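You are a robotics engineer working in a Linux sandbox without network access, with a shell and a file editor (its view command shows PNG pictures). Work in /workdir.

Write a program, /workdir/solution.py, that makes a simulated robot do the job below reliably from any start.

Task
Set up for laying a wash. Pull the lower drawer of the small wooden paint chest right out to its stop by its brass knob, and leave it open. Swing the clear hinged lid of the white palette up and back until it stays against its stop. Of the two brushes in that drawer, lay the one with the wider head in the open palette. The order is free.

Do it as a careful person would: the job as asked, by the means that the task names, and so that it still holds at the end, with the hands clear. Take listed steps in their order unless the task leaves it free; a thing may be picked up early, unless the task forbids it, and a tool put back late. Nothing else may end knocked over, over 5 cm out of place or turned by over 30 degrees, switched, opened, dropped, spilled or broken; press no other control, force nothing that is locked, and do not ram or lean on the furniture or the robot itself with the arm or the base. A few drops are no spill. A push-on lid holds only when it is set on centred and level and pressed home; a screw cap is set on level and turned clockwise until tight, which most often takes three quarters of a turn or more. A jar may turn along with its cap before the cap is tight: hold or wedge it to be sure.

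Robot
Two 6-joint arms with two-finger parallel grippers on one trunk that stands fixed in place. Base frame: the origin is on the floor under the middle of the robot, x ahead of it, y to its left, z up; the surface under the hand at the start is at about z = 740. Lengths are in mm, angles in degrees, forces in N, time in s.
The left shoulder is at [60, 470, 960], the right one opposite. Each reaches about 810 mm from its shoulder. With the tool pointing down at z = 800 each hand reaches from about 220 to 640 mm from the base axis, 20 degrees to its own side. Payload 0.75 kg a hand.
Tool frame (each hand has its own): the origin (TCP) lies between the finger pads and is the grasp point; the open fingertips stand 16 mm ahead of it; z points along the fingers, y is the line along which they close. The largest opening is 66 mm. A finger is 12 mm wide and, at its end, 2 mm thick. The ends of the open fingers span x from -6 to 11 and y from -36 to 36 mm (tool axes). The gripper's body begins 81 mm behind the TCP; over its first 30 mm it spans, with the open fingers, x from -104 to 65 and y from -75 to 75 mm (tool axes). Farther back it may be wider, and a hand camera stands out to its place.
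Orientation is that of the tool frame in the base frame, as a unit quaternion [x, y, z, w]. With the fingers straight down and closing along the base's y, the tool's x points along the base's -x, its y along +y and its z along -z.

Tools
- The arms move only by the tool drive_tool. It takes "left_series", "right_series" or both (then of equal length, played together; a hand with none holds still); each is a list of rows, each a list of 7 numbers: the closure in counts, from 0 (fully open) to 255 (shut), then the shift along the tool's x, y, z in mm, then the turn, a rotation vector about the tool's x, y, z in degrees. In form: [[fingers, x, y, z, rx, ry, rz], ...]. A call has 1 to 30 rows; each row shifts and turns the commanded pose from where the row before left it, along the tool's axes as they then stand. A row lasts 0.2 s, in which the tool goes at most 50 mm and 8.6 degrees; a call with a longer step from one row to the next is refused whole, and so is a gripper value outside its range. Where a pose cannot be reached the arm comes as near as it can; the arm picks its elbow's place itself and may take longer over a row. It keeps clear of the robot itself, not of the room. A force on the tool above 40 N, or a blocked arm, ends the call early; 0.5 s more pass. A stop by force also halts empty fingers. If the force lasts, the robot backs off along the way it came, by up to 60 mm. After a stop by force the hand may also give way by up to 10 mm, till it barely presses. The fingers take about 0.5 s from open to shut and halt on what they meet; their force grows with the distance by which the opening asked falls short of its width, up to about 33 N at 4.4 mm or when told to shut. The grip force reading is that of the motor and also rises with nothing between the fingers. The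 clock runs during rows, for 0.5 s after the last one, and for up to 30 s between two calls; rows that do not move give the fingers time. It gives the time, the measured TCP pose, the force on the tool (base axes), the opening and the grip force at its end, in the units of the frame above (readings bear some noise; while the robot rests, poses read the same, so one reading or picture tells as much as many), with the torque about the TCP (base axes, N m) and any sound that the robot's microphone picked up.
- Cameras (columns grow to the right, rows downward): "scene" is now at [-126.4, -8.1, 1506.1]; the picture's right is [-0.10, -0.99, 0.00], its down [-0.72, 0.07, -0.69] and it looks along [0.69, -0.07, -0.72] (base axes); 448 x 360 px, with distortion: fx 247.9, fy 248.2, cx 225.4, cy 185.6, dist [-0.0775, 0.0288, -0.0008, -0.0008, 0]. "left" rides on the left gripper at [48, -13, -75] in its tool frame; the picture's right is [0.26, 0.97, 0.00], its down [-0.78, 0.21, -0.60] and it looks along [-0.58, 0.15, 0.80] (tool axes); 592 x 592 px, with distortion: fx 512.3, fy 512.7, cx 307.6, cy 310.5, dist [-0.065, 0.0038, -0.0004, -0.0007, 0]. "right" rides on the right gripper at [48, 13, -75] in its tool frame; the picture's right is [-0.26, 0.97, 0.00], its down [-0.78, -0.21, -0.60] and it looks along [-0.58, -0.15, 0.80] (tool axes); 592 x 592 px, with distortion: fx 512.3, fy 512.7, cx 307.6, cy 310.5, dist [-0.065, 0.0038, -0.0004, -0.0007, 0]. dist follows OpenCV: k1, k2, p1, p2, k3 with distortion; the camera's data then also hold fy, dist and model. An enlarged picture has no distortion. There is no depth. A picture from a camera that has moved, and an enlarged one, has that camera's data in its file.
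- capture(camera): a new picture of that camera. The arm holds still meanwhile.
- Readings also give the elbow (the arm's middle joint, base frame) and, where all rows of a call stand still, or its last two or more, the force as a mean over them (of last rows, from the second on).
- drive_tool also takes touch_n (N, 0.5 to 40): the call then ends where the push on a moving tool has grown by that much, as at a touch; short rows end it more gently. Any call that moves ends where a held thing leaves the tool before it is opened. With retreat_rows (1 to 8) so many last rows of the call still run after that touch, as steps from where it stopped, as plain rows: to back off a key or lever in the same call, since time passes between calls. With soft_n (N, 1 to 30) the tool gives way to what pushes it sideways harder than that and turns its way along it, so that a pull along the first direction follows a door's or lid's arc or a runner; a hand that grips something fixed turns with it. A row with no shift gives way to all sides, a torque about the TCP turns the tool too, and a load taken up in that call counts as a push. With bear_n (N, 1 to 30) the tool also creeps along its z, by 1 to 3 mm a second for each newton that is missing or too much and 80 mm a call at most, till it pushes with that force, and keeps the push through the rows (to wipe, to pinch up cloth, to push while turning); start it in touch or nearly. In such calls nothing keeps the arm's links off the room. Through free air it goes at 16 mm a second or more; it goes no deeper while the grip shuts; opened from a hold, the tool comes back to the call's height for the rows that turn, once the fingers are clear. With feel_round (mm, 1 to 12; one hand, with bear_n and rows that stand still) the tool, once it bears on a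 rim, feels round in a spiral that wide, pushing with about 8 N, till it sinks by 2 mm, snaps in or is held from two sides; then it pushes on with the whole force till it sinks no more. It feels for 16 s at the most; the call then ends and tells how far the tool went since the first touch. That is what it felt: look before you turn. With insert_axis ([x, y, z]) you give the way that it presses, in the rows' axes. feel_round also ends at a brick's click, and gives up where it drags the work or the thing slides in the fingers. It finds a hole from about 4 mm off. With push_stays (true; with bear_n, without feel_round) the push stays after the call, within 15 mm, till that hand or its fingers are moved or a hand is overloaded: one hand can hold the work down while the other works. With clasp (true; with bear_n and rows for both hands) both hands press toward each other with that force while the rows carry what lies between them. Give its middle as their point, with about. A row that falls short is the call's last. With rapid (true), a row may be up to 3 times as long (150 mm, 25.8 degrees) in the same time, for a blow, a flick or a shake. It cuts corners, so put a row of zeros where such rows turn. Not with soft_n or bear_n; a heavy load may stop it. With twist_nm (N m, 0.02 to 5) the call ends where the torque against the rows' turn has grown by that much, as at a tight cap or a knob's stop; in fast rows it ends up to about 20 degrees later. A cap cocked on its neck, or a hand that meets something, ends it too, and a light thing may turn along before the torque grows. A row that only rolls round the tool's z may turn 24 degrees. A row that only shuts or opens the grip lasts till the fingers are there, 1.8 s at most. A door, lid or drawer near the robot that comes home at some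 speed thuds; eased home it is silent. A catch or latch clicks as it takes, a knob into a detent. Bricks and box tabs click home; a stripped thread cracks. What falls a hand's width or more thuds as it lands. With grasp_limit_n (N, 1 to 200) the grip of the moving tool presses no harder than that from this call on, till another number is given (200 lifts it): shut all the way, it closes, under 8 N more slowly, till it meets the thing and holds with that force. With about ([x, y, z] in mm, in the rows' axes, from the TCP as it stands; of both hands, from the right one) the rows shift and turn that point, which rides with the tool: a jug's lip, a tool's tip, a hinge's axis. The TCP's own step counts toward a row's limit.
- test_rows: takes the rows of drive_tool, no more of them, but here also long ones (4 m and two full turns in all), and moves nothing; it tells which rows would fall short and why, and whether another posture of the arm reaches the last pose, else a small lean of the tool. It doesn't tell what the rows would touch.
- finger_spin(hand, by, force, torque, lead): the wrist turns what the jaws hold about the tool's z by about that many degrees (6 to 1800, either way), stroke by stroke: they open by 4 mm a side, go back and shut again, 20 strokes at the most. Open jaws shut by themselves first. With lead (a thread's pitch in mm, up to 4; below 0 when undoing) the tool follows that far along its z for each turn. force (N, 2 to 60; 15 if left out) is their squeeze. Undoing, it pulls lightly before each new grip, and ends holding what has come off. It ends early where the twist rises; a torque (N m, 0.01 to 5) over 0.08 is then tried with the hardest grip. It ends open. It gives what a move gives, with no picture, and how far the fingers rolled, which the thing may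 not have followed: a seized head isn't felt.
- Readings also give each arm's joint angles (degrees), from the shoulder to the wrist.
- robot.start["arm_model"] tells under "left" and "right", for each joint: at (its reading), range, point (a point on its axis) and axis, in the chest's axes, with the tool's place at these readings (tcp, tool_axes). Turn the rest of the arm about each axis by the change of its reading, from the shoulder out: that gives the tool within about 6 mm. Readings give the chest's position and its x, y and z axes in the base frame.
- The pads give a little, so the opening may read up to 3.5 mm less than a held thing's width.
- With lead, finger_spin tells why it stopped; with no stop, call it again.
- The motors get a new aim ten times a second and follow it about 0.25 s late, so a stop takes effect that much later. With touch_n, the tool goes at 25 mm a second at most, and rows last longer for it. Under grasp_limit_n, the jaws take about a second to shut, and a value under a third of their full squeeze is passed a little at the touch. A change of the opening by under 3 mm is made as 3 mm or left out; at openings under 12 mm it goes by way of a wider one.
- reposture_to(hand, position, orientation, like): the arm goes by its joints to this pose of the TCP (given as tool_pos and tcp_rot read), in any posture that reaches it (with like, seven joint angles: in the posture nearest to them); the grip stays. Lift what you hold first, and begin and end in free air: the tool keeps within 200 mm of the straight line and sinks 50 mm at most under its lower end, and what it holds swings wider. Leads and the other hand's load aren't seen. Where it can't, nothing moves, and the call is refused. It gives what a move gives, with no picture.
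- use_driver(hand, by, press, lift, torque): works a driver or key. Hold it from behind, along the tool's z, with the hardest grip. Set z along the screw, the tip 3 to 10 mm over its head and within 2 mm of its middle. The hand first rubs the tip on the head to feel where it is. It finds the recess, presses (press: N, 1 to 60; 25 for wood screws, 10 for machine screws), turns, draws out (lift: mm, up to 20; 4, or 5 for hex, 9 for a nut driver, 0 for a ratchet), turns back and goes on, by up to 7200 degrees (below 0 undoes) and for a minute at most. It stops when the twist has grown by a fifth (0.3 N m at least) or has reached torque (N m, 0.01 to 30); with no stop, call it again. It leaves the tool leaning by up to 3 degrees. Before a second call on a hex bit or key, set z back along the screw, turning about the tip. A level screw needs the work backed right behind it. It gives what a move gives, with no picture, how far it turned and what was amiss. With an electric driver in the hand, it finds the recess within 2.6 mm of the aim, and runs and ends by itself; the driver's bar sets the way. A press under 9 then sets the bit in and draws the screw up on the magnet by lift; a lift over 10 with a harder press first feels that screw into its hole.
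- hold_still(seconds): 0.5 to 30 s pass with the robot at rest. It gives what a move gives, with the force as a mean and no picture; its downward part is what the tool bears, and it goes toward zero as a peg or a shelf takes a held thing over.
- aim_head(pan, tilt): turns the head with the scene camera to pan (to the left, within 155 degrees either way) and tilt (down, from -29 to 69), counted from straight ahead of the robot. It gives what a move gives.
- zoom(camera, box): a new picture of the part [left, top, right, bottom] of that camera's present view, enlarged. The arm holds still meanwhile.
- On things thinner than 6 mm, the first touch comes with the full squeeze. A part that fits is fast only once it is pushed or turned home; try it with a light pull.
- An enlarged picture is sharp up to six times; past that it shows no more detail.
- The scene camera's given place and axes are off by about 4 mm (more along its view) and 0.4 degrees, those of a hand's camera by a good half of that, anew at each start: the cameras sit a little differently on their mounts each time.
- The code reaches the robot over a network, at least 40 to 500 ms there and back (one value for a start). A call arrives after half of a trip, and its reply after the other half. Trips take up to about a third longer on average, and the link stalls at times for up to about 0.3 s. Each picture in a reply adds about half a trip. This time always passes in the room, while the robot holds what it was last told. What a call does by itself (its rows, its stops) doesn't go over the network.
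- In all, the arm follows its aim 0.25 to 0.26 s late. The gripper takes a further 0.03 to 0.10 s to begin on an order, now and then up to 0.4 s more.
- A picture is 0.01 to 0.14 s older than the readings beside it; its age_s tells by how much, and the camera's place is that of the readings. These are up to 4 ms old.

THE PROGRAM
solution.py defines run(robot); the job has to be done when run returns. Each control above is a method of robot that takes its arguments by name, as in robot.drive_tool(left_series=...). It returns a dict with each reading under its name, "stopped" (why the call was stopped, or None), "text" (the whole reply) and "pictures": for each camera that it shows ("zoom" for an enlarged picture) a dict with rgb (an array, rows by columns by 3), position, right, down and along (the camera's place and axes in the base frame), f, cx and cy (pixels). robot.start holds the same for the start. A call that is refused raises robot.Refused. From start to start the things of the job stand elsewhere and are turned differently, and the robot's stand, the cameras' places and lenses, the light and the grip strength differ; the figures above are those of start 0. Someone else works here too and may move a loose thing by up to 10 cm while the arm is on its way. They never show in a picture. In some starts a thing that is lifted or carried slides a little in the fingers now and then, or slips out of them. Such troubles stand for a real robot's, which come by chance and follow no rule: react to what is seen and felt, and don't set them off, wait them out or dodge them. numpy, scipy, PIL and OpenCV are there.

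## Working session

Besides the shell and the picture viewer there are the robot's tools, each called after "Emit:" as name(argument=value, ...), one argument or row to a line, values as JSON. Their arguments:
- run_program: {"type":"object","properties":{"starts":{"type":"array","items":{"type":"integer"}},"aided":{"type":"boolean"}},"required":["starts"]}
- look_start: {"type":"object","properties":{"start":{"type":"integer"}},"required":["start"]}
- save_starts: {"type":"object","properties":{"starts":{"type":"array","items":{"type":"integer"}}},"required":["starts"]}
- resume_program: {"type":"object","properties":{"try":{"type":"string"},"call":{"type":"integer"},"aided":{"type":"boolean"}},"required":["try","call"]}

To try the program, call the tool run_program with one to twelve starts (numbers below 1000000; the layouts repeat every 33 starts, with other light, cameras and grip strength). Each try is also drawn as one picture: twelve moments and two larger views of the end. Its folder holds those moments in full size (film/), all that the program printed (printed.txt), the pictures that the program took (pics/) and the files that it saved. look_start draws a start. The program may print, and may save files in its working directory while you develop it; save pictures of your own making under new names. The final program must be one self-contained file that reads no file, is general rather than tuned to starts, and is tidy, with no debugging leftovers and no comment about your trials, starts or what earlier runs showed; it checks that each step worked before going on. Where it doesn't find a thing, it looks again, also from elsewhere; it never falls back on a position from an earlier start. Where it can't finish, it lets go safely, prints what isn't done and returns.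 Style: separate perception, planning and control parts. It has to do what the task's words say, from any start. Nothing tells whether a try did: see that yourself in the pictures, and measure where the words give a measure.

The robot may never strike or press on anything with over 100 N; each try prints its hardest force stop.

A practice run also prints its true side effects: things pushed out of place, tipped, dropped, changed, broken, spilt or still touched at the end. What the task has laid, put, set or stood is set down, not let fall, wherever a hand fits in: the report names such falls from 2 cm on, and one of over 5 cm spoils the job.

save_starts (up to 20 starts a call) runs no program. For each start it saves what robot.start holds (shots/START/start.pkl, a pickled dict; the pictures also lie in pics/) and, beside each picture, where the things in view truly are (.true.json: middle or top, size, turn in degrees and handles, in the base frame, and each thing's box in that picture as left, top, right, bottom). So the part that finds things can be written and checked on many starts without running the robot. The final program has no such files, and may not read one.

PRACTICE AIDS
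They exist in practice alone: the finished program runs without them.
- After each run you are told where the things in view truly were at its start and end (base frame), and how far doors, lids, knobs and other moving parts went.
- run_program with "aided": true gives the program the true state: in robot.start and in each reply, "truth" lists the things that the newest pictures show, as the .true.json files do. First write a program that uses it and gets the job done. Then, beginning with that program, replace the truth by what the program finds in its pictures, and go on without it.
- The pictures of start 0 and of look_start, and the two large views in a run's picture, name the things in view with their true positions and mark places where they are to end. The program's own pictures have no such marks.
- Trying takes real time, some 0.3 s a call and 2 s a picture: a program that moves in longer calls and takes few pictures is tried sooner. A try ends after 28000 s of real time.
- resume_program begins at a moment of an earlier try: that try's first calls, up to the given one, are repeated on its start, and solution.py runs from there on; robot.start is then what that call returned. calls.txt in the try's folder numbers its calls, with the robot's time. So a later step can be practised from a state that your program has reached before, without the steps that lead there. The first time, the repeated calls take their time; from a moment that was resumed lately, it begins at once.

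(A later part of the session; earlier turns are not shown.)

```bash
cd /workdir && cat src/0_geometry.py src/3_control.py src/4_job.py
```

```text
"""Set up for laying a wash: open the palette and the lower drawer, lay the wide brush in the palette.

The parts are geometry, perception, planning, control and the job itself.
Lengths are in mm, angles in degrees, forces in N; poses are 4 x 4 matrices in the base frame.
"""
import itertools
from collections import namedtuple

import cv2
import numpy as np
from scipy import ndimage
from scipy.optimize import least_squares
from scipy.spatial.transform import Rotation

# ======================================================================================
# Geometry: the shapes of the things and of the arms
# ======================================================================================

TABLE_Z = 740.0

# Palette frame: origin under the tray's middle, x toward the lid's tab, z as in the base frame.
TRAY_HALF = np.array([107.0, 156.0])
TRAY_TOP = 773.0
RIM_HALF = np.array([105.5, 154.3])
RIM_Z = 771.0
DIVIDER_Y = 122.0
LID_HALF = np.array([112.0, 161.0])
LID_Z = (775.0, 787.0)
TAB_X = 127.0
HINGE = np.array([-113.0, 0.0, 753.0])
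LID_STOP = 109.0

# Chest frame: origin under the lower knob of the shut chest, x into the chest.
KNOB_Z = 781.0
UPPER_KNOB_Z = 847.0
KNOB_SIZE = 21.2
CHEST_FRONT = 19.0
BOARD_HALF = np.array([122.5, 192.5])
BOARD_MIDDLE = 128.0
BOARD_Z = 892.0
DRAWER_TRAVEL = 155.0
DRAWER_FLOOR = 756.0

SIDES = {"left": 1.0, "right": -1.0}
FULL_OPENING = 66.0
TIP = 16.0
JOINT_LOW = np.array([-175.0, -104, 2, -175, -105, -175])
JOINT_HIGH = np.array([175.0, 70, 178, 175, 126, 175])
X, Y, Z = np.eye(3)


class Trouble(Exception):
    """A step did not work."""


def norm(v):
    return np.linalg.norm(v, axis=-1)


def unit(v):
    return v / norm(v)[..., None]


def wrap(angle):
    return (angle + 180.0) % 360.0 - 180.0


def azimuth(v):
    return np.degrees(np.arctan2(v[..., 1], v[..., 0]))


def points(x, y, z):
    return np.stack(np.broadcast_arrays(x, y, z), -1).astype(float)


def grid(*values):
    """Every combination of the values, one array for each argument."""
    return np.array(list(itertools.product(*values)), float).T


def spin(axis, angle):
    a = np.radians(np.asarray(angle, float))[..., None, None]
    k = np.cross(np.eye(3), axis)
    return np.eye(3) + np.sin(a) * k + (1 - np.cos(a)) * (k @ k)


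def pose(rot=np.eye(3), pos=np.zeros(3)):
    pos = np.asarray(pos, float)
    out = np.zeros(np.broadcast_shapes(rot.shape[:-2], pos.shape[:-1]) + (4, 4))
    out[..., :3, :3], out[..., :3, 3], out[..., 3, 3] = rot, pos, 1.0
    return out


def shift(by):
    return pose(pos=by)


def flat_pose(x, y, yaw):
    return pose(spin(Z, yaw), points(x, y, 0.0))


def yaw_of(frame):
    return azimuth(frame[..., :3, 0])


def turned_about(point, rot):
    return shift(point) @ pose(rot) @ shift(-point)


def small_turn(degrees):
    return Rotation.from_rotvec(np.radians(degrees)).as_matrix()


def turn_between(a, b):
    """The rotation vector that takes pose a to pose b, in a's axes."""
    return np.degrees(Rotation.from_matrix(a[:3, :3].T @ b[:3, :3]).as_rotvec())


def place(frame, local):
    """Points given in a frame, in the base frame."""
    return (frame[..., :3, :3] @ np.asarray(local, float)[..., None])[..., 0] + frame[..., :3, 3]


def apart(a, b):
    """How far two poses of a thing differ: distance, and difference in heading."""
    return norm(a[..., :2, 3] - b[..., :2, 3]), abs(wrap(yaw_of(a) - yaw_of(b)))


def blend(a, b, count):
    turn = turn_between(a, b)
    return np.array([pose(a[:3, :3] @ small_turn(turn * t), a[:3, 3] + (b - a)[:3, 3] * t)
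                     for t in np.linspace(0, 1, count)])


def tool_rot(heading, dip, roll=0.0):
    """Fingers pointing along a heading and dipped below level; without roll the jaws close level."""
    return spin(Z, heading) @ spin(Y, dip) @ spin(X, roll) @ spin(Y, 90.0)


class ArmModel:
    """Kinematics of one arm. Its errors are six joint offsets, a shift of the shoulder,
    and a shift and a turn of the hand camera on its mount."""

    UPPER = np.array([59.55, 0.0, 300.0])
    FORE = 300.0
    HAND = 199.8

    def __init__(self, name, errors=np.zeros(15)):
        side = SIDES[name]
        self.name = name
        self.offsets = errors[:6]
        self.signs = np.array([-side, 1, 1, -side, 1, -side])
        self.shoulder = np.array([60.0, 470.0 * side, 960.0]) + errors[6:9]
        self.lens = np.array([48.0, -13.0 * side, -75.0])
        self.gaze = np.array([-0.58, 0.15 * side, 0.80])
        self.mount = shift(errors[9:12]) @ turned_about(self.lens, small_turn(errors[12:]))

    def links(self, joints):
        """Tool pose, elbow and wrist at these joint readings."""
        a = np.moveaxis((joints + self.offsets) * self.signs, -1, 0)
        rot = spin(Z, a[0]) @ spin(Y, a[1])
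        elbow = self.shoulder + rot @ self.UPPER
        rot = rot @ spin(Y, a[2] - 90)
        wrist = elbow + rot[..., 0] * self.FORE
        rot = rot @ spin(X, a[3]) @ spin(Y, a[4]) @ spin(X, a[5])
        return pose(rot @ spin(Y, 90), wrist + rot[..., 0] * self.HAND), elbow, wrist

    def tool(self, joints):
        return self.links(joints)[0]

    def solve(self, tool, bend):
        """Joint readings for tool poses, with the wrist bent one way (1) or the other (-1); NaN out of reach."""
        wrist = tool[..., :3, 3] - self.HAND * tool[..., :3, 2] - self.shoulder
        upper, out, span = norm(self.UPPER), norm(wrist[..., :2]), norm(wrist)
        span = np.where((span < upper + self.FORE - 3) & (span > 150), span, np.nan)
        rise = np.arctan2(wrist[..., 2], out) + np.arccos((upper**2 + span**2 - self.FORE**2) / (2 * upper * span))
        fall = np.degrees(np.arctan2(upper * np.sin(rise) - wrist[..., 2], out - upper * np.cos(rise)))
        lean = np.degrees(np.arctan2(self.UPPER[2], self.UPPER[0]) - rise)
        m = spin(Y, -fall) @ spin(Z, -azimuth(wrist)) @ tool[..., :3, :3] @ spin(Y, -90)
        hand = np.degrees([np.arctan2(bend * m[..., 1, 0], -bend * m[..., 2, 0]),
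                           bend * np.arccos(np.clip(m[..., 0, 0], -1, 1)),
                           np.arctan2(bend * m[..., 0, 1], bend * m[..., 0, 2])])
        return np.stack([azimuth(wrist), lean, fall - lean + 90, *hand], -1) * self.signs - self.offsets

    def levers(self, joints):
        """How far the fingertips go for a degree of each joint (6 x 3)."""
        tips = place(self.tool(joints + 0.01 * np.eye(7, 6)), TIP * Z)
        return (tips[:6] - tips[6]) / 0.01
# ======================================================================================
# Control: from joint paths to rows, and the taking of pictures
# ======================================================================================

STIFFNESS = np.array([150.0, 265, 265, 100, 130, 17]) * 1000 * np.radians(1) ** 2


class Arm:
    """One soft arm. To be at its aim, it is commanded beyond it by what its weight,
    the friction in its joints and the force that it is to exert take away."""

    def __init__(self, name, reading):
        self.name = name
        self.nominal = self.model = ArmModel(name)
        self.take(reading)
        self.opening = self.width
        self.aim, self.sense, self.push = self.joints, np.zeros(6), np.zeros(3)

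    def take(self, reading):
        coarse = np.delete(reading[f"{self.name}_joint angles"], 2)
        tool = pose(Rotation.from_quat(reading[f"{self.name}_tcp_rot"]).as_matrix(), reading[f"{self.name}_tool_pos"])
        fine = self.nominal.solve(tool, 1 if coarse[4] > 0 else -1)
        self.joints = fine if abs(fine - coarse).max() < 0.5 else coarse
        self.width = reading[f"{self.name}_gripper_width"]

    @property
    def tool(self):
        return self.model.tool(self.joints)

    def command(self):
        lean, elbow = np.radians(self.aim[1:3])
        upper, fore = 0.2 * np.cos(lean) + np.sin(lean), np.sin(lean + elbow)
        sag = np.array([0, upper + 0.75 * fore, 0.45 * fore, 0, 0, 0])
        friction = np.array([0.12, 0.1 + abs(0.45 * upper + 0.72 * fore), 0.1 + 0.5 * abs(fore), 0.1, 0.2, 0.1])
        give = self.nominal.levers(self.aim) @ self.push / STIFFNESS
        return self.nominal.tool(self.aim - sag + self.sense * friction + give)

    def step(self, aim, push, relax=False):
        """Moves the aim on, and gives the commanded poses before and after."""
        before = self.command()
        self.sense = np.zeros(6) if relax else np.clip(self.sense + (aim - self.aim) / 0.06, -1, 1)
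        self.aim, self.push = aim, push
        return before, self.command()

    def rows(self, before, after, count):
        poses = blend(before, after, count + 1)
        closure = float(np.clip(255 * (1 - self.opening / FULL_OPENING), 0, 255))
        return [[closure, *(a[:3, :3].T @ (b - a)[:3, 3]).tolist(), *turn_between(a, b).tolist()]
                for a, b in zip(poses, poses[1:])]


class Motion:
    """Drives both arms."""

    def __init__(self, robot):
        self.robot = robot
        self.arms = {name: Arm(name, robot.start) for name in SIDES}

    def _send(self, steps):
        series = {name: [] for name in steps[0]}
        for step in steps:
            count = int(max(max(norm((b - a)[:3, 3]) / 45, norm(turn_between(a, b)) / 8) for a, b in step.values())) + 1
            for name, (a, b) in step.items():
                series[name] += self.arms[name].rows(a, b, count)
        for first in range(0, max(map(len, series.values())), 30):
            reply = self.robot.drive_tool(**{f"{name}_series": rows[first:first + 30] for name, rows in series.items()})
            self.reply = reply
            for arm in self.arms.values():
                arm.take(reply)
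            if reply["stopped"]:
                for arm in map(self.arms.get, series):
                    arm.aim, arm.sense, arm.push = arm.joints, np.array([0, 1.0, 1, 0, 0, 0]), np.zeros(3)
                raise Trouble(reply["stopped"])

    def follow(self, paths, pace, push=None):
        """Runs one or both arms through equally many joint waypoints, at about pace mm a row, easing in and out.
        With push (a force for each arm) they are in touch with something and build that force up on the way."""
        arms = [self.arms[name] for name in paths]
        knots = [np.vstack([arm.aim, paths[arm.name]]) for arm in arms]
        forces = [(arm.push, push[arm.name] if push else np.zeros(3)) for arm in arms]
        lengths = np.max([norm(np.diff(k, axis=0) * [9, 10, 8, 4, 5, 4]) for k in knots], 0) + 0.01
        marks = np.r_[0, np.cumsum(lengths)] / lengths.sum()
        count = int((lengths.sum() + max(norm(b - a) for a, b in forces)) / pace) + 3
        calls = count // 22 + 1
        ramp = np.linspace(0, 1, count // calls + 2)[1:]
        for call in range(calls):
            steps = [{arm.name: arm.step(np.array([np.interp(t, marks, column) for column in k.T]), a + (b - a) * t)
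                      for arm, k, (a, b) in zip(arms, knots, forces)}
                     for t in (call + ramp * ramp * (3 - 2 * ramp)) / calls]
            if call == calls - 1:
                steps += [{arm.name: arm.step(arm.aim, arm.push, relax) for arm in arms}
                          for relax in (False, False, False, not push)]
            self._send(steps)
        if not push:
            for arm in arms:
                arm.aim = arm.joints

    def arrive(self, paths, pace=12, within=1.2):
        """Follows paths through free air and corrects the end until the fingertips are there."""
        goals = {name: np.atleast_2d(path)[-1] for name, path in paths.items()}
        for _ in range(4):
            self.follow(paths, pace)
            paths = {name: goal for name, goal in goals.items() if norm(self.miss(name, goal)) > within}
            if not paths:
                break

    def miss(self, name, goal):
        arm = self.arms[name]
        return place(arm.tool, TIP * Z) - place(arm.model.tool(goal), TIP * Z)

    def jaws(self, name, opening):
        arm = self.arms[name]
        if abs(arm.opening - opening) > 1:
            arm.opening = opening
            self._send([{name: arm.step(arm.aim, arm.push)}] * 3)
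        return arm.width


class Eyes:
    """Takes the pictures."""

    def __init__(self, robot):
        self.robot = robot
        self.wide = View(robot.start["pictures"]["scene"])

    def turn(self, pan, tilt):
        self.robot.aim_head(pan=float(pan), tilt=float(tilt))

    def overview(self):
        self.wide = self.hand("scene")
        return self.wide

    def close_up(self, frame, low, high):
        corners = place(frame, grid(*zip(low, high)).T)
        return View(self.robot.zoom(camera="scene", box=self.wide.box_around(corners))["pictures"]["zoom"])

    def hand(self, name):
        return View(self.robot.capture(camera=name)["pictures"][name])
# ======================================================================================
# The job
# ======================================================================================


class Job:
    def __init__(self, robot):
        self.motion = Motion(robot)
        self.arms = self.motion.arms
        self.eyes = Eyes(robot)
        self.palette = self.chest = None
        self.lid_angle = self.travel = 0.0

    @property
    def models(self):
        return {name: arm.model for name, arm in self.arms.items()}

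    def furniture(self):
        if self.chest is None:
            return TRUNK
        return [*TRUNK, *chest_boxes(self.chest), *drawer_boxes(self.chest, self.travel)]

    def obstacles(self, name):
        boxes = [*ROOM, *self.furniture()]
        if self.palette is not None:
            boxes += [*tray_boxes(self.palette), *lid_boxes(self.palette, self.lid_angle)]
        other = next(arm for arm in self.arms.values() if arm.name != name)
        return boxes + arm_boxes(other.model, other.joints)

    def go(self, name, joints):
        arm = self.arms[name]
        route = plan_transit(arm.model, arm.joints, joints, arm.opening, self.obstacles(name))
        for waypoint in route[1:]:
            self.motion.follow({name: waypoint}, 28)

    def park(self):
        for name, model in self.models.items():
            if abs(self.arms[name].joints - parked(model)).max() > 8:
                self.go(name, parked(model))

    def palette_view(self, palette):
        return self.eyes.close_up(palette, (-135, -185, RIM_Z), (135, 185, RIM_Z))

    def find_palette(self):
        for guess in light_rectangles(self.eyes.overview(), TRAY_HALF + 3, RIM_Z - 6):
            view = self.palette_view(guess)
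            palette, share = fit_rim(view, guess)
            if share > 0.45:
                return face_tab(view, palette)
        return None

    def find_chest(self):
        for board in light_rectangles(self.eyes.overview(), BOARD_HALF, BOARD_Z):
            guess = board @ shift(-BOARD_MIDDLE * X)
            chest = fit_chest(self.eyes.close_up(guess, (0, -200, TABLE_Z), (20, 200, BOARD_Z)), guess)
            if chest is not None:
                return chest
        return None

    def calibrate(self, name):
        arm = self.arms[name]
        overview = self.palette_view(self.palette)
        looks = []
        for joints in plan_looks(arm.nominal, place(self.palette, RIM_Z * Z), 330, self.obstacles(name), 6):
            self.go(name, joints)
            looks.append((arm.joints, self.eyes.hand(name)))
        self.park()
        arm.model, share = fit_arm(name, looks, overview, self.palette)
        return share
```

```bash
cd /workdir && cat src/1_perception.py src/2_planning.py; cat dev/dbg.py dev/e_mu.py dev/e_pry.py dev/twist1.py build.sh
```

```text
# ======================================================================================
# Perception: from pictures to poses
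# ======================================================================================


class View:
    """One picture with its camera."""

    def __init__(self, picture):
        u, _, vt = np.linalg.svd(np.array([picture[k] for k in ("right", "down", "along")], float).T)
        self.rgb = np.ascontiguousarray(picture["rgb"], np.uint8)
        self.pose = pose(u @ vt, picture["position"])
        self.focal = np.array([picture["f"], picture.get("fy") or picture["f"]], float)
        self.centre = np.array([picture["cx"], picture["cy"]], float)
        self.size = np.array(self.rgb.shape[1::-1])
        self.dist = np.zeros(5) if picture.get("dist") is None else np.array(picture["dist"], float)

    @property
    def position(self):
        return self.pose[:3, 3]

    def _distort(self, xy):
        k1, k2, p1, p2 = self.dist[:4]
        x, y = xy[..., 0], xy[..., 1]
        r = np.minimum(x * x + y * y, 2.5)
        gain = 1 + k1 * r + k2 * r * r
        return np.stack([x * gain + 2 * p1 * x * y + p2 * (r + 2 * x * x),
                         y * gain + 2 * p2 * x * y + p1 * (r + 2 * y * y)], -1)

    def pixels(self, spots):
        local = (spots - self.position) @ self.pose[:3, :3]
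        xy = np.clip(local[..., :2] / np.maximum(local[..., 2:], 1.0), -5, 5)
        return self._distort(xy) * self.focal + self.centre

    def rays(self, pixels):
        seen = (np.asarray(pixels, float) - self.centre) / self.focal
        xy = seen
        for _ in range(6):
            xy = xy + seen - self._distort(xy)
        return unit(points(xy[..., 0], xy[..., 1], 1.0) @ self.pose[:3, :3].T)

    def colours(self, spots):
        """The colours seen at a two-dimensional array of places; NaN outside the picture."""
        uv = self.pixels(spots).astype(np.float32)
        return cv2.remap(self.rgb.astype(np.float32), uv[..., 0], uv[..., 1], cv2.INTER_LINEAR,
                         borderValue=(np.nan,) * 3)

    def box_around(self, spots):
        """A part of the picture, of the picture's own shape, that holds these places."""
        uv = self.pixels(spots).reshape(-1, 2)
        half = self.size / 2 * np.clip((np.ptp(uv, axis=0) / self.size).max(), 1 / 6, 1)
        middle = np.clip((uv.min(0) + uv.max(0)) / 2, half, self.size - half)
        return [float(v) for v in (*(middle - half), *(middle + half))]


def at_height(origin, rays, z):
    return origin + rays * (z - origin[2]) / rays[..., 2:]


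def lightness(rgb):
    return np.log(rgb.min(-1) + 15.0)


def light_rectangles(view, half, z, count=3):
    """The likeliest poses of a light, level rectangle on a darker ground."""
    step, radius = 5.0, 130
    gaze = yaw_of(view.pose) + 90
    middle = place(flat_pose(0, 0, gaze), 600 * X)
    ticks = np.arange(-radius, radius + 1) * step
    cells = np.rint(half / step).astype(int)
    found = []
    for yaw in gaze + np.arange(-90, 90, 3.0):
        frame = flat_pose(middle[0], middle[1], yaw)
        top = np.log(view.colours(place(frame, points(ticks[:, None], ticks, z))).mean(-1) + 15)
        sides = []
        for axis, sign in itertools.product((0, 1), (1, -1)):
            slope = np.nan_to_num(ndimage.gaussian_filter1d(top, 1.3, axis, order=1))
            edge = ndimage.uniform_filter1d(np.clip(sign * slope, -0.02, 0.08), 2 * cells[1 - axis], 1 - axis)
            sides.append(np.roll(ndimage.maximum_filter1d(edge, 3, axis), sign * cells[axis], axis))
        score = ndimage.gaussian_filter(np.sum(sides, 0), 1.0)
        i, j = np.unravel_index(score.argmax(), score.shape)
        found.append((score[i, j], frame @ flat_pose(ticks[i], ticks[j], 0)))
    best = []
    for _, frame in sorted(found, key=lambda item: -item[0]):
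        if all(apart(frame, other)[0] > 40 or apart(frame, other)[1] > 8 for other in best):
            best.append(frame)
    return best[:count]


# ---- the palette ----

RimMarks = namedtuple("RimMarks", "origin rays normals")
RIM_STRETCHES = 88


def mark_rim(view, palette, search):
    """Sight lines to the bright bead of the tray's rim, near where this pose puts it."""
    across = np.arange(-search - 5, search + 5.1, 0.25)
    spots, normals = [], []
    for normal in (X, -X, Y, -Y):
        along = np.cross(Z, normal)
        out, length = abs(normal[:2]) @ RIM_HALF, abs(along[:2]) @ RIM_HALF
        count = int(length // 10 - 1.5) * 2
        stations = (np.arange(count * 5) - count * 2.5 + 0.5) * 2
        strip = place(palette, RIM_Z * Z + stations[:, None, None] * along + (out + across)[:, None] * normal)
        profiles = np.median(lightness(view.colours(strip)).reshape(count, 5, -1), 1)
        slope = np.nan_to_num(ndimage.gaussian_filter1d(profiles, 2.5, order=1)) * 4
        rise, fall = np.maximum(slope, 0), np.maximum(-slope, 0)
        ridge = np.max([np.sqrt(np.roll(rise, k, 1) * np.roll(fall, -k, 1)) for k in range(7, 12)], 0)
        ridge = ndimage.gaussian_filter1d(ridge, 1.5) * (abs(across) <= search)
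        for i in np.flatnonzero(ridge.max(1) > 0.025):
            spots.append(strip[5 * i + 2, ridge[i].argmax()])
            normals.append(normal[:2])
    return RimMarks(view.position, np.reshape(spots, (-1, 3)) - view.position, np.reshape(normals, (-1, 2)))


def rim_misses(marks, palette):
    origin = place(np.linalg.inv(palette), marks.origin)
    spots = at_height(origin, marks.rays @ palette[:3, :3], RIM_Z)
    return (spots[:, :2] * marks.normals).sum(1) - abs(marks.normals) @ RIM_HALF


def fit_rim(view, guess, searches=(16, 6, 3)):
    """The level pose of the tray near a guess, and the share of its rim that bears it out."""
    def moved(x):
        return shift(x[3] * unit(place(guess, RIM_Z * Z) - view.position)) @ guess @ flat_pose(*x[:3])

    x = np.zeros(4)
    for search in searches:
        marks = mark_rim(view, moved(x), search)
        x = least_squares(lambda x: np.r_[rim_misses(marks, moved(x)), x * [0.002, 0.002, 0.002, 0.05]],
                          x, loss="cauchy", f_scale=search / 8).x
    return guess @ flat_pose(*x[:3]), (abs(rim_misses(marks, moved(x))) < 0.8).sum() / RIM_STRETCHES


def paint_at(view, frame, ys, z):
    """How much the colour varies along some strips across the tray."""
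    rgb = np.log(view.colours(place(frame, points(np.arange(-80, 81, 2.0), ys[:, None], z))) + 15)
    return np.nan_to_num((rgb - rgb.mean(-1, keepdims=True)).std(1)).mean()


def face_tab(view, palette):
    """The tray's pose turned so that x points at the tab: the empty brush well then lies toward +y."""
    well = np.arange(DIVIDER_Y + 5, RIM_HALF[1] - 5, 2.0)
    return min((palette, palette @ flat_pose(0, 0, 180)),
               key=lambda frame: sum(paint_at(view, frame, well, z) for z in (TABLE_Z + 5, RIM_Z)))


# ---- the arms' own errors ----

def paint_features(view, palette):
    spots = points(np.arange(-160, 160, 0.7)[:, None], np.arange(-210, 210, 0.7), TABLE_Z + 6)
    grey = np.nan_to_num(view.colours(place(palette, spots))).mean(-1).astype(np.uint8)
    keys, codes = cv2.SIFT_create(contrastThreshold=0.015).detectAndCompute(grey, None)
    return np.array([spots[round(k.pt[1]), round(k.pt[0])] for k in keys]), codes


def match_paint(reference, view, palette):
    """Places on the tray's floor (palette frame) and the hand camera's sight lines to them, or None."""
    spots, codes = paint_features(view, palette)
    if len(spots) < 20:
        return None
    pairs = [(a.queryIdx, a.trainIdx) for a, b in cv2.BFMatcher().knnMatch(reference[1], codes, 2)
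             if a.distance < 0.8 * b.distance]
    if len(pairs) < 20:
        return None
    known, seen = reference[0][[i for i, _ in pairs]], spots[[j for _, j in pairs]]
    agree = cv2.findHomography(known[:, :2], seen[:, :2], cv2.RANSAC, 4.0)[1].ravel() > 0
    if agree.sum() < 20:
        return None
    return known[agree], place(palette, seen[agree]) - view.position


def fit_arm(name, looks, overview, palette):
    """An arm's true kinematics, from (joints, view) pairs in which its camera sees the tray.
    Also gives the share of the rim marks that the result explains."""
    spread = np.array([1.5, 0.5, 0.5, 3, 3, 3, 5, 5, 1, 1.5, 1.5, 1.5, 0.2, 0.2, 0.2])
    joints = np.array([q for q, _ in looks])
    read = ArmModel(name).tool(joints)

    def as_seen(errors):
        model = ArmModel(name, errors)
        return read @ np.linalg.inv(model.tool(joints) @ model.mount) @ palette

    def solve(misses, errors, scale):
        def cost(errors):
            m = np.concatenate(misses(as_seen(errors))) / scale
            return np.r_[0.5 * np.sign(m) * np.sqrt(np.log1p(m * m)), errors / spread]
        return least_squares(cost, errors, x_scale=spread, max_nfev=40).x

    def paint_misses(frames):
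        return [(at_height(place(np.linalg.inv(f), view.position), m[1] @ f[:3, :3], TABLE_Z + 6) - m[0]).ravel()
                for f, (_, view), m in zip(frames, looks, matches) if m]

    reference = paint_features(overview, palette)
    matches = [match_paint(reference, view, palette) for _, view in looks]
    if sum(m is not None for m in matches) < 3:
        return ArmModel(name), 0.0
    errors = solve(paint_misses, np.zeros(15), 15.0)
    for search in (6, 3):
        marks = [mark_rim(view, f, search) for (_, view), f in zip(looks, as_seen(errors))]
        errors = solve(lambda frames: list(map(rim_misses, marks, frames)), errors, search / 6)
    misses = np.concatenate(list(map(rim_misses, marks, as_seen(errors))))
    return ArmModel(name, errors), (abs(misses) < 0.8).mean()


# ---- the chest ----

def brassiness(rgb):
    red, green, blue = np.moveaxis(rgb + 4.0, -1, 0)
    return (green - blue) / (green + blue), (red - green) / (red + green)


def fit_chest(view, guess):
    """The chest's pose from the two knobs, one above the other, and the level seams of its front; or None."""
    ys, zs = np.arange(-170, 170.1, 1.0), np.arange(TABLE_Z - 10, BOARD_Z - 20, 1.0)

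    def front(frame, depth):
        return np.nan_to_num(view.colours(place(frame, points(depth, ys, zs[:, None]))))

    def seams(frame):
        return (np.diff(np.log(front(frame, CHEST_FRONT) + 15).mean(1), axis=0) ** 2).sum()

    chest = guess
    for _ in range(2):
        yellow, red = brassiness(cv2.GaussianBlur(front(chest, 0.0), (0, 0), 1.0))
        blobs = ndimage.gaussian_filter(yellow - red, 5.0) - ndimage.gaussian_filter(yellow - red, 12.0)
        gap = int(UPPER_KNOB_Z - KNOB_Z)
        pairs = np.minimum(blobs[:-gap], blobs[gap:])
        i, j = np.unravel_index(pairs.argmax(), pairs.shape)
        if pairs[i, j] < 0.03:
            return None
        knob = at_height(view.position, place(chest, [0, ys[j], zs[i]]) - view.position, KNOB_Z)
        chest = max(flat_pose(knob[0], knob[1], yaw_of(chest) + np.arange(-6, 6.1, 0.25)), key=seams)
    return chest
# ======================================================================================
# Planning: from poses to joint paths
# ======================================================================================

# ---- what is in the way ----

Box = namedtuple("Box", "frame low high")
Move = namedtuple("Move", "name joints score")
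FAR = 3000.0
ROOM = [Box(pose(), (-FAR, -FAR, 0), (FAR, FAR, TABLE_Z))]
TRUNK = [Box(pose(), (-FAR, -620, 795), (177, 620, 835)),
         Box(pose(), (-FAR, -130, 0), (-30, 130, 1700)),
         *(Box(shift([60, 470 * side, 0]), (-150, -90, 800), (90, 90, 930)) for side in SIDES.values())]


def tray_boxes(palette):
    x, y = TRAY_HALF
    return [Box(palette, (-x, -y, 0), (x, y, TRAY_TOP))]


def lid_frame(palette, angle):
    return palette @ turned_about(HINGE, spin(Y, -np.asarray(angle, float)))


def lid_boxes(palette, angle):
    frame, (x, y) = lid_frame(palette, angle), LID_HALF
    return [Box(frame, (-x, -y, LID_Z[0]), (x, y, LID_Z[1])), Box(frame, (x, -30, 778), (TAB_X, 30, 782))]


def chest_boxes(chest):
    """The chest with its knobs, and the tall things that stand behind and beside it."""
    return [Box(chest, (CHEST_FRONT, -197, 0), (270, 197, BOARD_Z)),
            Box(chest, (3, -197, BOARD_Z - 8), (270, 197, BOARD_Z + 2)),
            Box(chest, (-10, -11, UPPER_KNOB_Z - 11), (CHEST_FRONT, 11, UPPER_KNOB_Z + 11)),
            Box(chest, (60, -FAR, 0), (FAR, -197, 1000)),
            Box(chest, (200, -FAR, 0), (FAR, FAR, FAR))]


def drawer_boxes(chest, travel):
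    frame = chest @ shift(points(-np.asarray(travel, float), 0, 0))
    return [Box(frame, (CHEST_FRONT, -186, 0), (CHEST_FRONT + 14, 186, 814)),
            Box(frame, (CHEST_FRONT, 170, 0), (200, 186, 810)),
            Box(frame, (CHEST_FRONT, -186, 0), (200, -170, 810)),
            Box(frame, (CHEST_FRONT, -186, 0), (200, 186, DRAWER_FLOOR)),
            Box(frame, (-10, -11, KNOB_Z - 11), (CHEST_FRONT, 11, KNOB_Z + 11))]


def arm_boxes(model, joints):
    tool, elbow, wrist = model.links(joints)
    boxes = [Box(tool, (-105, -75, -230), (65, 75, -70)), Box(tool, (-28, -58, -70), (28, 58, TIP))]
    for a, b in ((model.shoulder, elbow), (elbow, wrist)):
        rot = tool_rot(azimuth(b - a), -np.degrees(np.arcsin(unit(b - a)[2])))
        boxes.append(Box(pose(rot, a), (-55, -45, -30), (55, 45, norm(b - a) + 30)))
    return boxes


def finger_points(opening, backs=(0, 6, 14, 24, 36, 50, 70, 90)):
    """Points on the four long edges of both fingers (2 x n x 3, tool frame); the first four are the tip's."""
    back, edge, outer = grid(backs, (-1, 1), (0, 1))
    finger = points(edge * np.minimum(6 + 0.4 * back, 28),
                    opening / 2 + outer * np.minimum(2 + 0.46 * back, 26), TIP - back)
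    return np.array([finger * [1, -1, 1], finger])


BODY = np.array([*((x, y, -95, 17) for x in (-6, 22) for y in (-60, -30, 0, 30, 60)),
                 (52, -13, -84, 14), (52, 13, -84, 14), (-80, 0, -105, 28), (-80, 0, -135, 28), (-45, 0, -125, 28),
                 (0, 0, -130, 38), (0, 0, -165, 40), (0, 0, -200, 42)], float)


def gaps(spots, boxes):
    """The distance of each spot from the nearest box; below zero inside one."""
    least = np.full(spots.shape[:-1], FAR)
    for frame, low, high in boxes:
        local = (spots - frame[..., None, :3, 3]) @ frame[..., :3, :3]
        out = np.maximum(np.subtract(low, local), np.subtract(local, high))
        least = np.minimum(least, norm(np.maximum(out, 0)) + np.minimum(out.max(-1), 0))
    return least


def carried(tool, local):
    return local @ np.swapaxes(tool[..., :3, :3], -1, -2) + tool[..., None, :3, 3]


def clearance(model, joints, opening, boxes, work=(), load=np.zeros((0, 3))):
    """How far an arm and its load stay from the boxes; from the work, only the fingers need not."""
    tool, elbow, wrist = model.links(joints)
    along = np.linspace(0, 0.85, 6)[:, None]
    body = np.concatenate([carried(tool, BODY[:, :3]), elbow[..., None, :] + along * (wrist - elbow)[..., None, :]], -2)
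    radii = np.r_[BODY[:, 3], [40.0] * len(along)]
    fingers = carried(tool, np.vstack([*finger_points(opening), load]))
    return np.minimum((gaps(body, [*boxes, *work]) - radii).min(-1), gaps(fingers, boxes).min(-1))


def rate_paths(model, tools, opening, boxes, work=(), cost=0.0, load=np.zeros((0, 3))):
    """Joint paths for candidate tool paths (k x n x 4 x 4), in both bends of the wrist, and a score for each:
    roomy and relaxed is high, impossible is minus infinity."""
    joints = np.concatenate([model.solve(tools, bend) for bend in (1, -1)])
    spare = np.minimum(joints - JOINT_LOW, JOINT_HIGH - joints).min((1, 2))
    jumps = abs(np.diff(joints, axis=1, prepend=joints[:, :1])).max((1, 2))
    straight = abs(joints[..., 4]).min(1)
    able = np.flatnonzero((spare > 5) & (jumps < 50) & (straight > 10))
    score = np.full(len(joints), -np.inf)
    if len(able):
        room = clearance(model, joints[able], opening, boxes, work, load).min(1)
        strain = (np.maximum(55 - joints[able, :, 2].min(1), 0) * 0.4 + np.maximum(25 - straight[able], 0) * 0.5
                  + abs(joints[able][..., [3, 5]]).max(1).sum(-1) * 0.02)
        price = np.tile(np.broadcast_to(cost, len(tools)), 2)[able]
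        score[able] = np.where(room > 3, np.minimum(room, 25) - strain - price, -np.inf)
    return joints, score


def best_path(model, tools, *conditions, **more):
    joints, score = rate_paths(model, tools, *conditions, **more)
    return Move(model.name, joints[score.argmax()], score.max())


def total(moves):
    return sum(move.score for move in moves)


# ---- through free air ----

def plan_transit(model, start, goal, opening, boxes, load=np.zeros((0, 3))):
    """Joint waypoints from start to goal that keep clear of the boxes: the shortest of many tried detours."""
    weight = np.array([1, 1, 0.8, 0.3, 0.4, 0.2])
    ends = np.array([start, goal])
    tight = clearance(model, ends, opening, boxes, load=load) - 2

    def free(a, b):
        joints = np.linspace(a, b, int(norm((b - a) * weight) / 1.5) + 2)
        need = np.minimum((tight + 0.8 * norm((joints[:, None] - ends) * weight)).min(1), 30)
        return all((clearance(model, joints[::n], opening, boxes, load=load) >= need[::n]).all() for n in (6, 1))

    chance = np.random.default_rng(0)
    routes = [ends]
    for reach in np.linspace(0.15, 1.5, 400):
        detours = ends + reach * (chance.normal(size=(2, 6)) * [12, 10, 15, 25, 25, 15] + [0, -35, 10, 0, 0, 0])
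        routes.append(np.array([start, *np.clip(detours, JOINT_LOW + 15, JOINT_HIGH - 15), goal]))
    for route in routes:
        if all(map(free, route[:-1], route[1:])):
            return route
    raise Trouble(f"the {model.name} arm finds no free way")


def parked(model):
    return model.solve(pose(tool_rot(0, 90), [300, 640 * SIDES[model.name], 1080]), 1)


def plan_looks(model, target, distance, boxes, count):
    """Joints from which the hand camera sees a target: the easiest, then those most unlike the ones before."""
    heading, dip, roll = grid(np.arange(-60, 61, 20), np.arange(30, 131, 20), np.arange(-180, 180, 45))
    rot = tool_rot(azimuth(target - model.shoulder) + heading, dip, roll)
    rot = rot[(rot @ model.gaze)[:, 2] < -0.6]
    tools = pose(rot, target - rot @ (model.lens + distance * model.gaze))[:, None]
    joints, score = rate_paths(model, tools, FULL_OPENING, boxes)
    good = np.argsort(-score)[:(score > score.max() - 6).sum()]
    joints = joints[good, 0]
    joints = joints[clearance(model, joints, FULL_OPENING, boxes) > 45]
    chosen = list(joints[:1])
    while 0 < len(chosen) < min(count, len(joints)):
        chosen.append(joints[norm((joints[:, None] - chosen) * [2, 2, 2, 1, 1, 0.7]).min(1).argmax()])
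    return chosen


# ---- undoing the lid's catch ----

PRY_OPENING = 50.0
PRY_TURNS = np.linspace(0, 1, 6)


def against_wall(rot, finger, wall):
    """Tool poses (palette frame) with the leading corner of a fingertip at a spot on the front or rear wall."""
    corners = finger[:4] @ np.swapaxes(rot, -1, -2)
    lead = (corners[..., 0] * np.sign(wall[..., :1])).argmin(-1)
    return pose(rot, wall - np.take_along_axis(corners, lead[..., None, None], -2)[..., 0, :])


def plan_pry(models, palette, boxes):
    """The catch is stronger than the tray is heavy. So one hand backs the rear wall while the other presses
    one finger on the front wall and rolls until its second finger has raised the tab.
    Both paths run: above, off the wall, on the wall; the prying one goes on through the roll."""
    front, rear = sorted(models.values(), key=lambda model: -model.shoulder @ palette[:3, 0])
    work = [*ROOM, *tray_boxes(palette), *lid_boxes(palette, 0)]
    lead_in = np.array([[45, 0, 70], [32, 0, 0]])
    options = []
    for side in (1, -1):
        rot = spin(Z, side * 7 * PRY_TURNS) @ spin(X, -side * 40 * PRY_TURNS) @ tool_rot(180 + side * 11, 24)
        roll = against_wall(rot, finger_points(PRY_OPENING)[(1 - side) // 2],
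                            points(TRAY_HALF[0], side * 42, 764 - 11 * PRY_TURNS))
        pry = np.concatenate([shift(lead_in) @ roll[0], roll])
        heading, dip = grid(np.arange(-30, 31, 10), (26, 32))
        back = against_wall(tool_rot(heading, dip), finger_points(0)[1], points(-TRAY_HALF[0], side * 30, 764))
        back = shift(np.vstack([lead_in * [-1, 0, 1], np.zeros(3)])) @ back[:, None]
        options.append((best_path(front, palette @ pry[None], PRY_OPENING, boxes, work),
                        best_path(rear, palette @ back, 0, boxes, work, abs(heading) * 0.2 + (dip - 26) * 2)))
    return max(options, key=total)
from lib import *
np.set_printoptions(suppress=True,precision=1,linewidth=200)
def truth(robot,cam='scene'): return {t['name']:t for t in robot.capture(camera=cam)['truth']}
def pal(robot,cam='scene'):
    t=truth(robot,cam);p=t.get('palette',{});return '%s y%s t%s lid %s'%([int(v) for v in p.get('centre',[])],p.get('yaw'),p.get('tilt'),t.get('palette lid',{}).get('now'))
def setup(robot):
    j=Job(robot);j.park();j.eyes.turn(5,52);j.palette=j.find_palette();j.chest=j.find_chest()
    print('cal',[round(j.calibrate(n),2) for n in SIDES]);j.palette=j.find_palette()
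    return j
import pickle
def save(j,name='state'): pickle.dump((j.models,j.palette,j.chest,j.lid_angle,j.travel,getattr(j,'home',None)),open(name+'.pkl','wb'))
def restore(robot,f):
    if 'scene' not in robot.start.get('pictures',{}): robot.start['pictures']=robot.capture(camera='scene')['pictures']
    if 'left_tool_pos' not in robot.start: robot.start.update({k:v for k,v in robot.hold_still(seconds=.5).items() if k!='pictures'})
    j=Job(robot);ms,j.palette,j.chest,j.lid_angle,j.travel,j.home=pickle.load(open('/workdir/'+f,'rb'))
    for n in ms: j.arms[n].model=ms[n]
    return j
from dbg import *
def run(robot):
    j=restore(robot,'runs/027_start17/state.pkl');m=j.motion
    R=j.palette[:3,:3];out=R[:,0];bend={n:np.sign(x.joints[4]) for n,x in j.arms.items()};print(bend)
    qa=lambda x,z:j.models['right'].solve(j.palette@against_wall(tool_rot(195,35),finger_points(50)[0],points(107+x,-45,z)),bend['right'])
    qb=lambda x,z:j.models['left'].solve(j.palette@against_wall(tool_rot(0,35),finger_points(0)[1],points(-107-x,-45,z)),bend['left'])
    m.arrive({'right':qa(35,775),'left':qb(35,775)})
    for N in (5,10,15,20,25):
        m.arrive({'right':qa(12,755),'left':qb(12,757)})
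        for n in (2,N): m.follow({'right':qa(0,755),'left':qb(0,757)},5,{'right':-out*n,'left':out*n})
        f0=m.reply['right_contact_force']@R
        m.follow({'right':qa(0,763)},3,{'right':-out*N+Z*3})
        print(N,m.miss('right',qa(0,763))@R,f0,m.reply['right_contact_force']@R,pal(robot,'right'))
        m.follow({'right':qa(0,755),'left':qb(0,757)},5,{'right':0*Z,'left':0*Z})
from dbg import *
import json
def run(robot):
    j=setup(robot);m=j.motion
    a,b=plan_pry(j.models,j.palette,j.furniture());print(a.name,a.score,b.score)
    for mv,w in ((b,0),(a,PRY_OPENING)):
        j.go(mv.name,mv.joints[0]);m.jaws(mv.name,w)
    m.arrive({a.name:a.joints[1],b.name:b.joints[1]});log=[]
    R=j.palette[:3,:3];out=R[:,0]
    def st(tag,i,k):
        print(tag,m.miss(a.name,a.joints[i])@R,m.miss(b.name,b.joints[k])@R,[int(norm(m.reply[x.name+'_contact_force'])) for x in (a,b)],pal(robot,a.name))
        for x in j.arms.values(): log.append([x.name,x.joints.tolist(),x.nominal.solve(x.command(),np.sign(x.joints[4])).tolist(),m.reply[x.name+'_contact_force'],m.reply[x.name+'_torque']])
        json.dump(log,open('log.json','w'))
    st('off',1,1);robot.capture(camera=b.name)
    for N in (2,20):
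        m.follow({a.name:a.joints[2],b.name:b.joints[2]},5,{a.name:-out*N,b.name:out*N});st(N,2,2)
    robot.capture(camera=b.name)
    for i in range(3,8):
        m.follow({a.name:a.joints[i]},6,{a.name:-out*N+Z*min(5,2*(i-2))});st('tw',i,2)
import sys;sys.path.insert(0,'/workdir/dev')
from ctl import *
from cam import *
Arm2.log=quiet
def run(robot):
    tr={t['name']:t for t in robot.start['truth']}
    L=tr['palette lid'];piv=np.array(L['pivot']);hd=np.array(L['handles'][0]);out=unit((hd-piv)*[1,1,0]);az=np.degrees(np.arctan2(-out[1],-out[0]))
    c=np.array(tr['palette']['centre'])*[1,1,0];side=np.cross(UP,out)
    b=Arm2(robot,'left');b.jump(pose(tool_rot(0,90),[330,500,1080]),1)
    a=Arm2(robot,'right')
    st=lambda t:state(robot,t,a,b)
    def at(p,R,y=0): return pose(R,p-R@[0,y,16])
    Rb=tool_rot(az+180+10,30);pb=c-out*107+side*38+UP*760
    b.jump(at(pb-out*30+UP*150,Rb),-1);b.fingers(255);b.reach(at(pb-out*25,Rb))
    R=tool_rot(az+14,25);w=40;pa=c+out*107+side*38+UP*758
    a.jump(at(pa+out*30+UP*150,R,-w/2),-1);a.fingers(255*(1-w/66));a.reach(at(pa+out*35,R,-w/2))
    for d in (0,10,20):
        b.line(at(pb+out*d,Rb),5,free=False);a.line(at(pa-out*d+UP*d*.2,R,-w/2),5,free=False);st(d)
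    for ph in (5,10,15,20,25,30,35,40):
        if not a.line(at(pa-out*d+UP*d*.2,turn(-out,ph)@R,-w/2),5,free=False): break
        st(ph)
#!/bin/bash
# lib = all parts; solution = lib (+ optional experiment appended)
cd /workdir; python3 - "$@" <<'P'
import glob,sys
s='\n\n'.join(open(f).read() for f in sorted(glob.glob('src/[0-9]*.py')))
open('dev/lib.py','w').write(s)
if len(sys.argv)>1: open('solution.py','w').write(s if sys.argv[1]=='final' else "import sys;sys.path.insert(0,'/workdir/dev')\nfrom lib import *\nimport lib\n"+open(sys.argv[1]).read())
P
```

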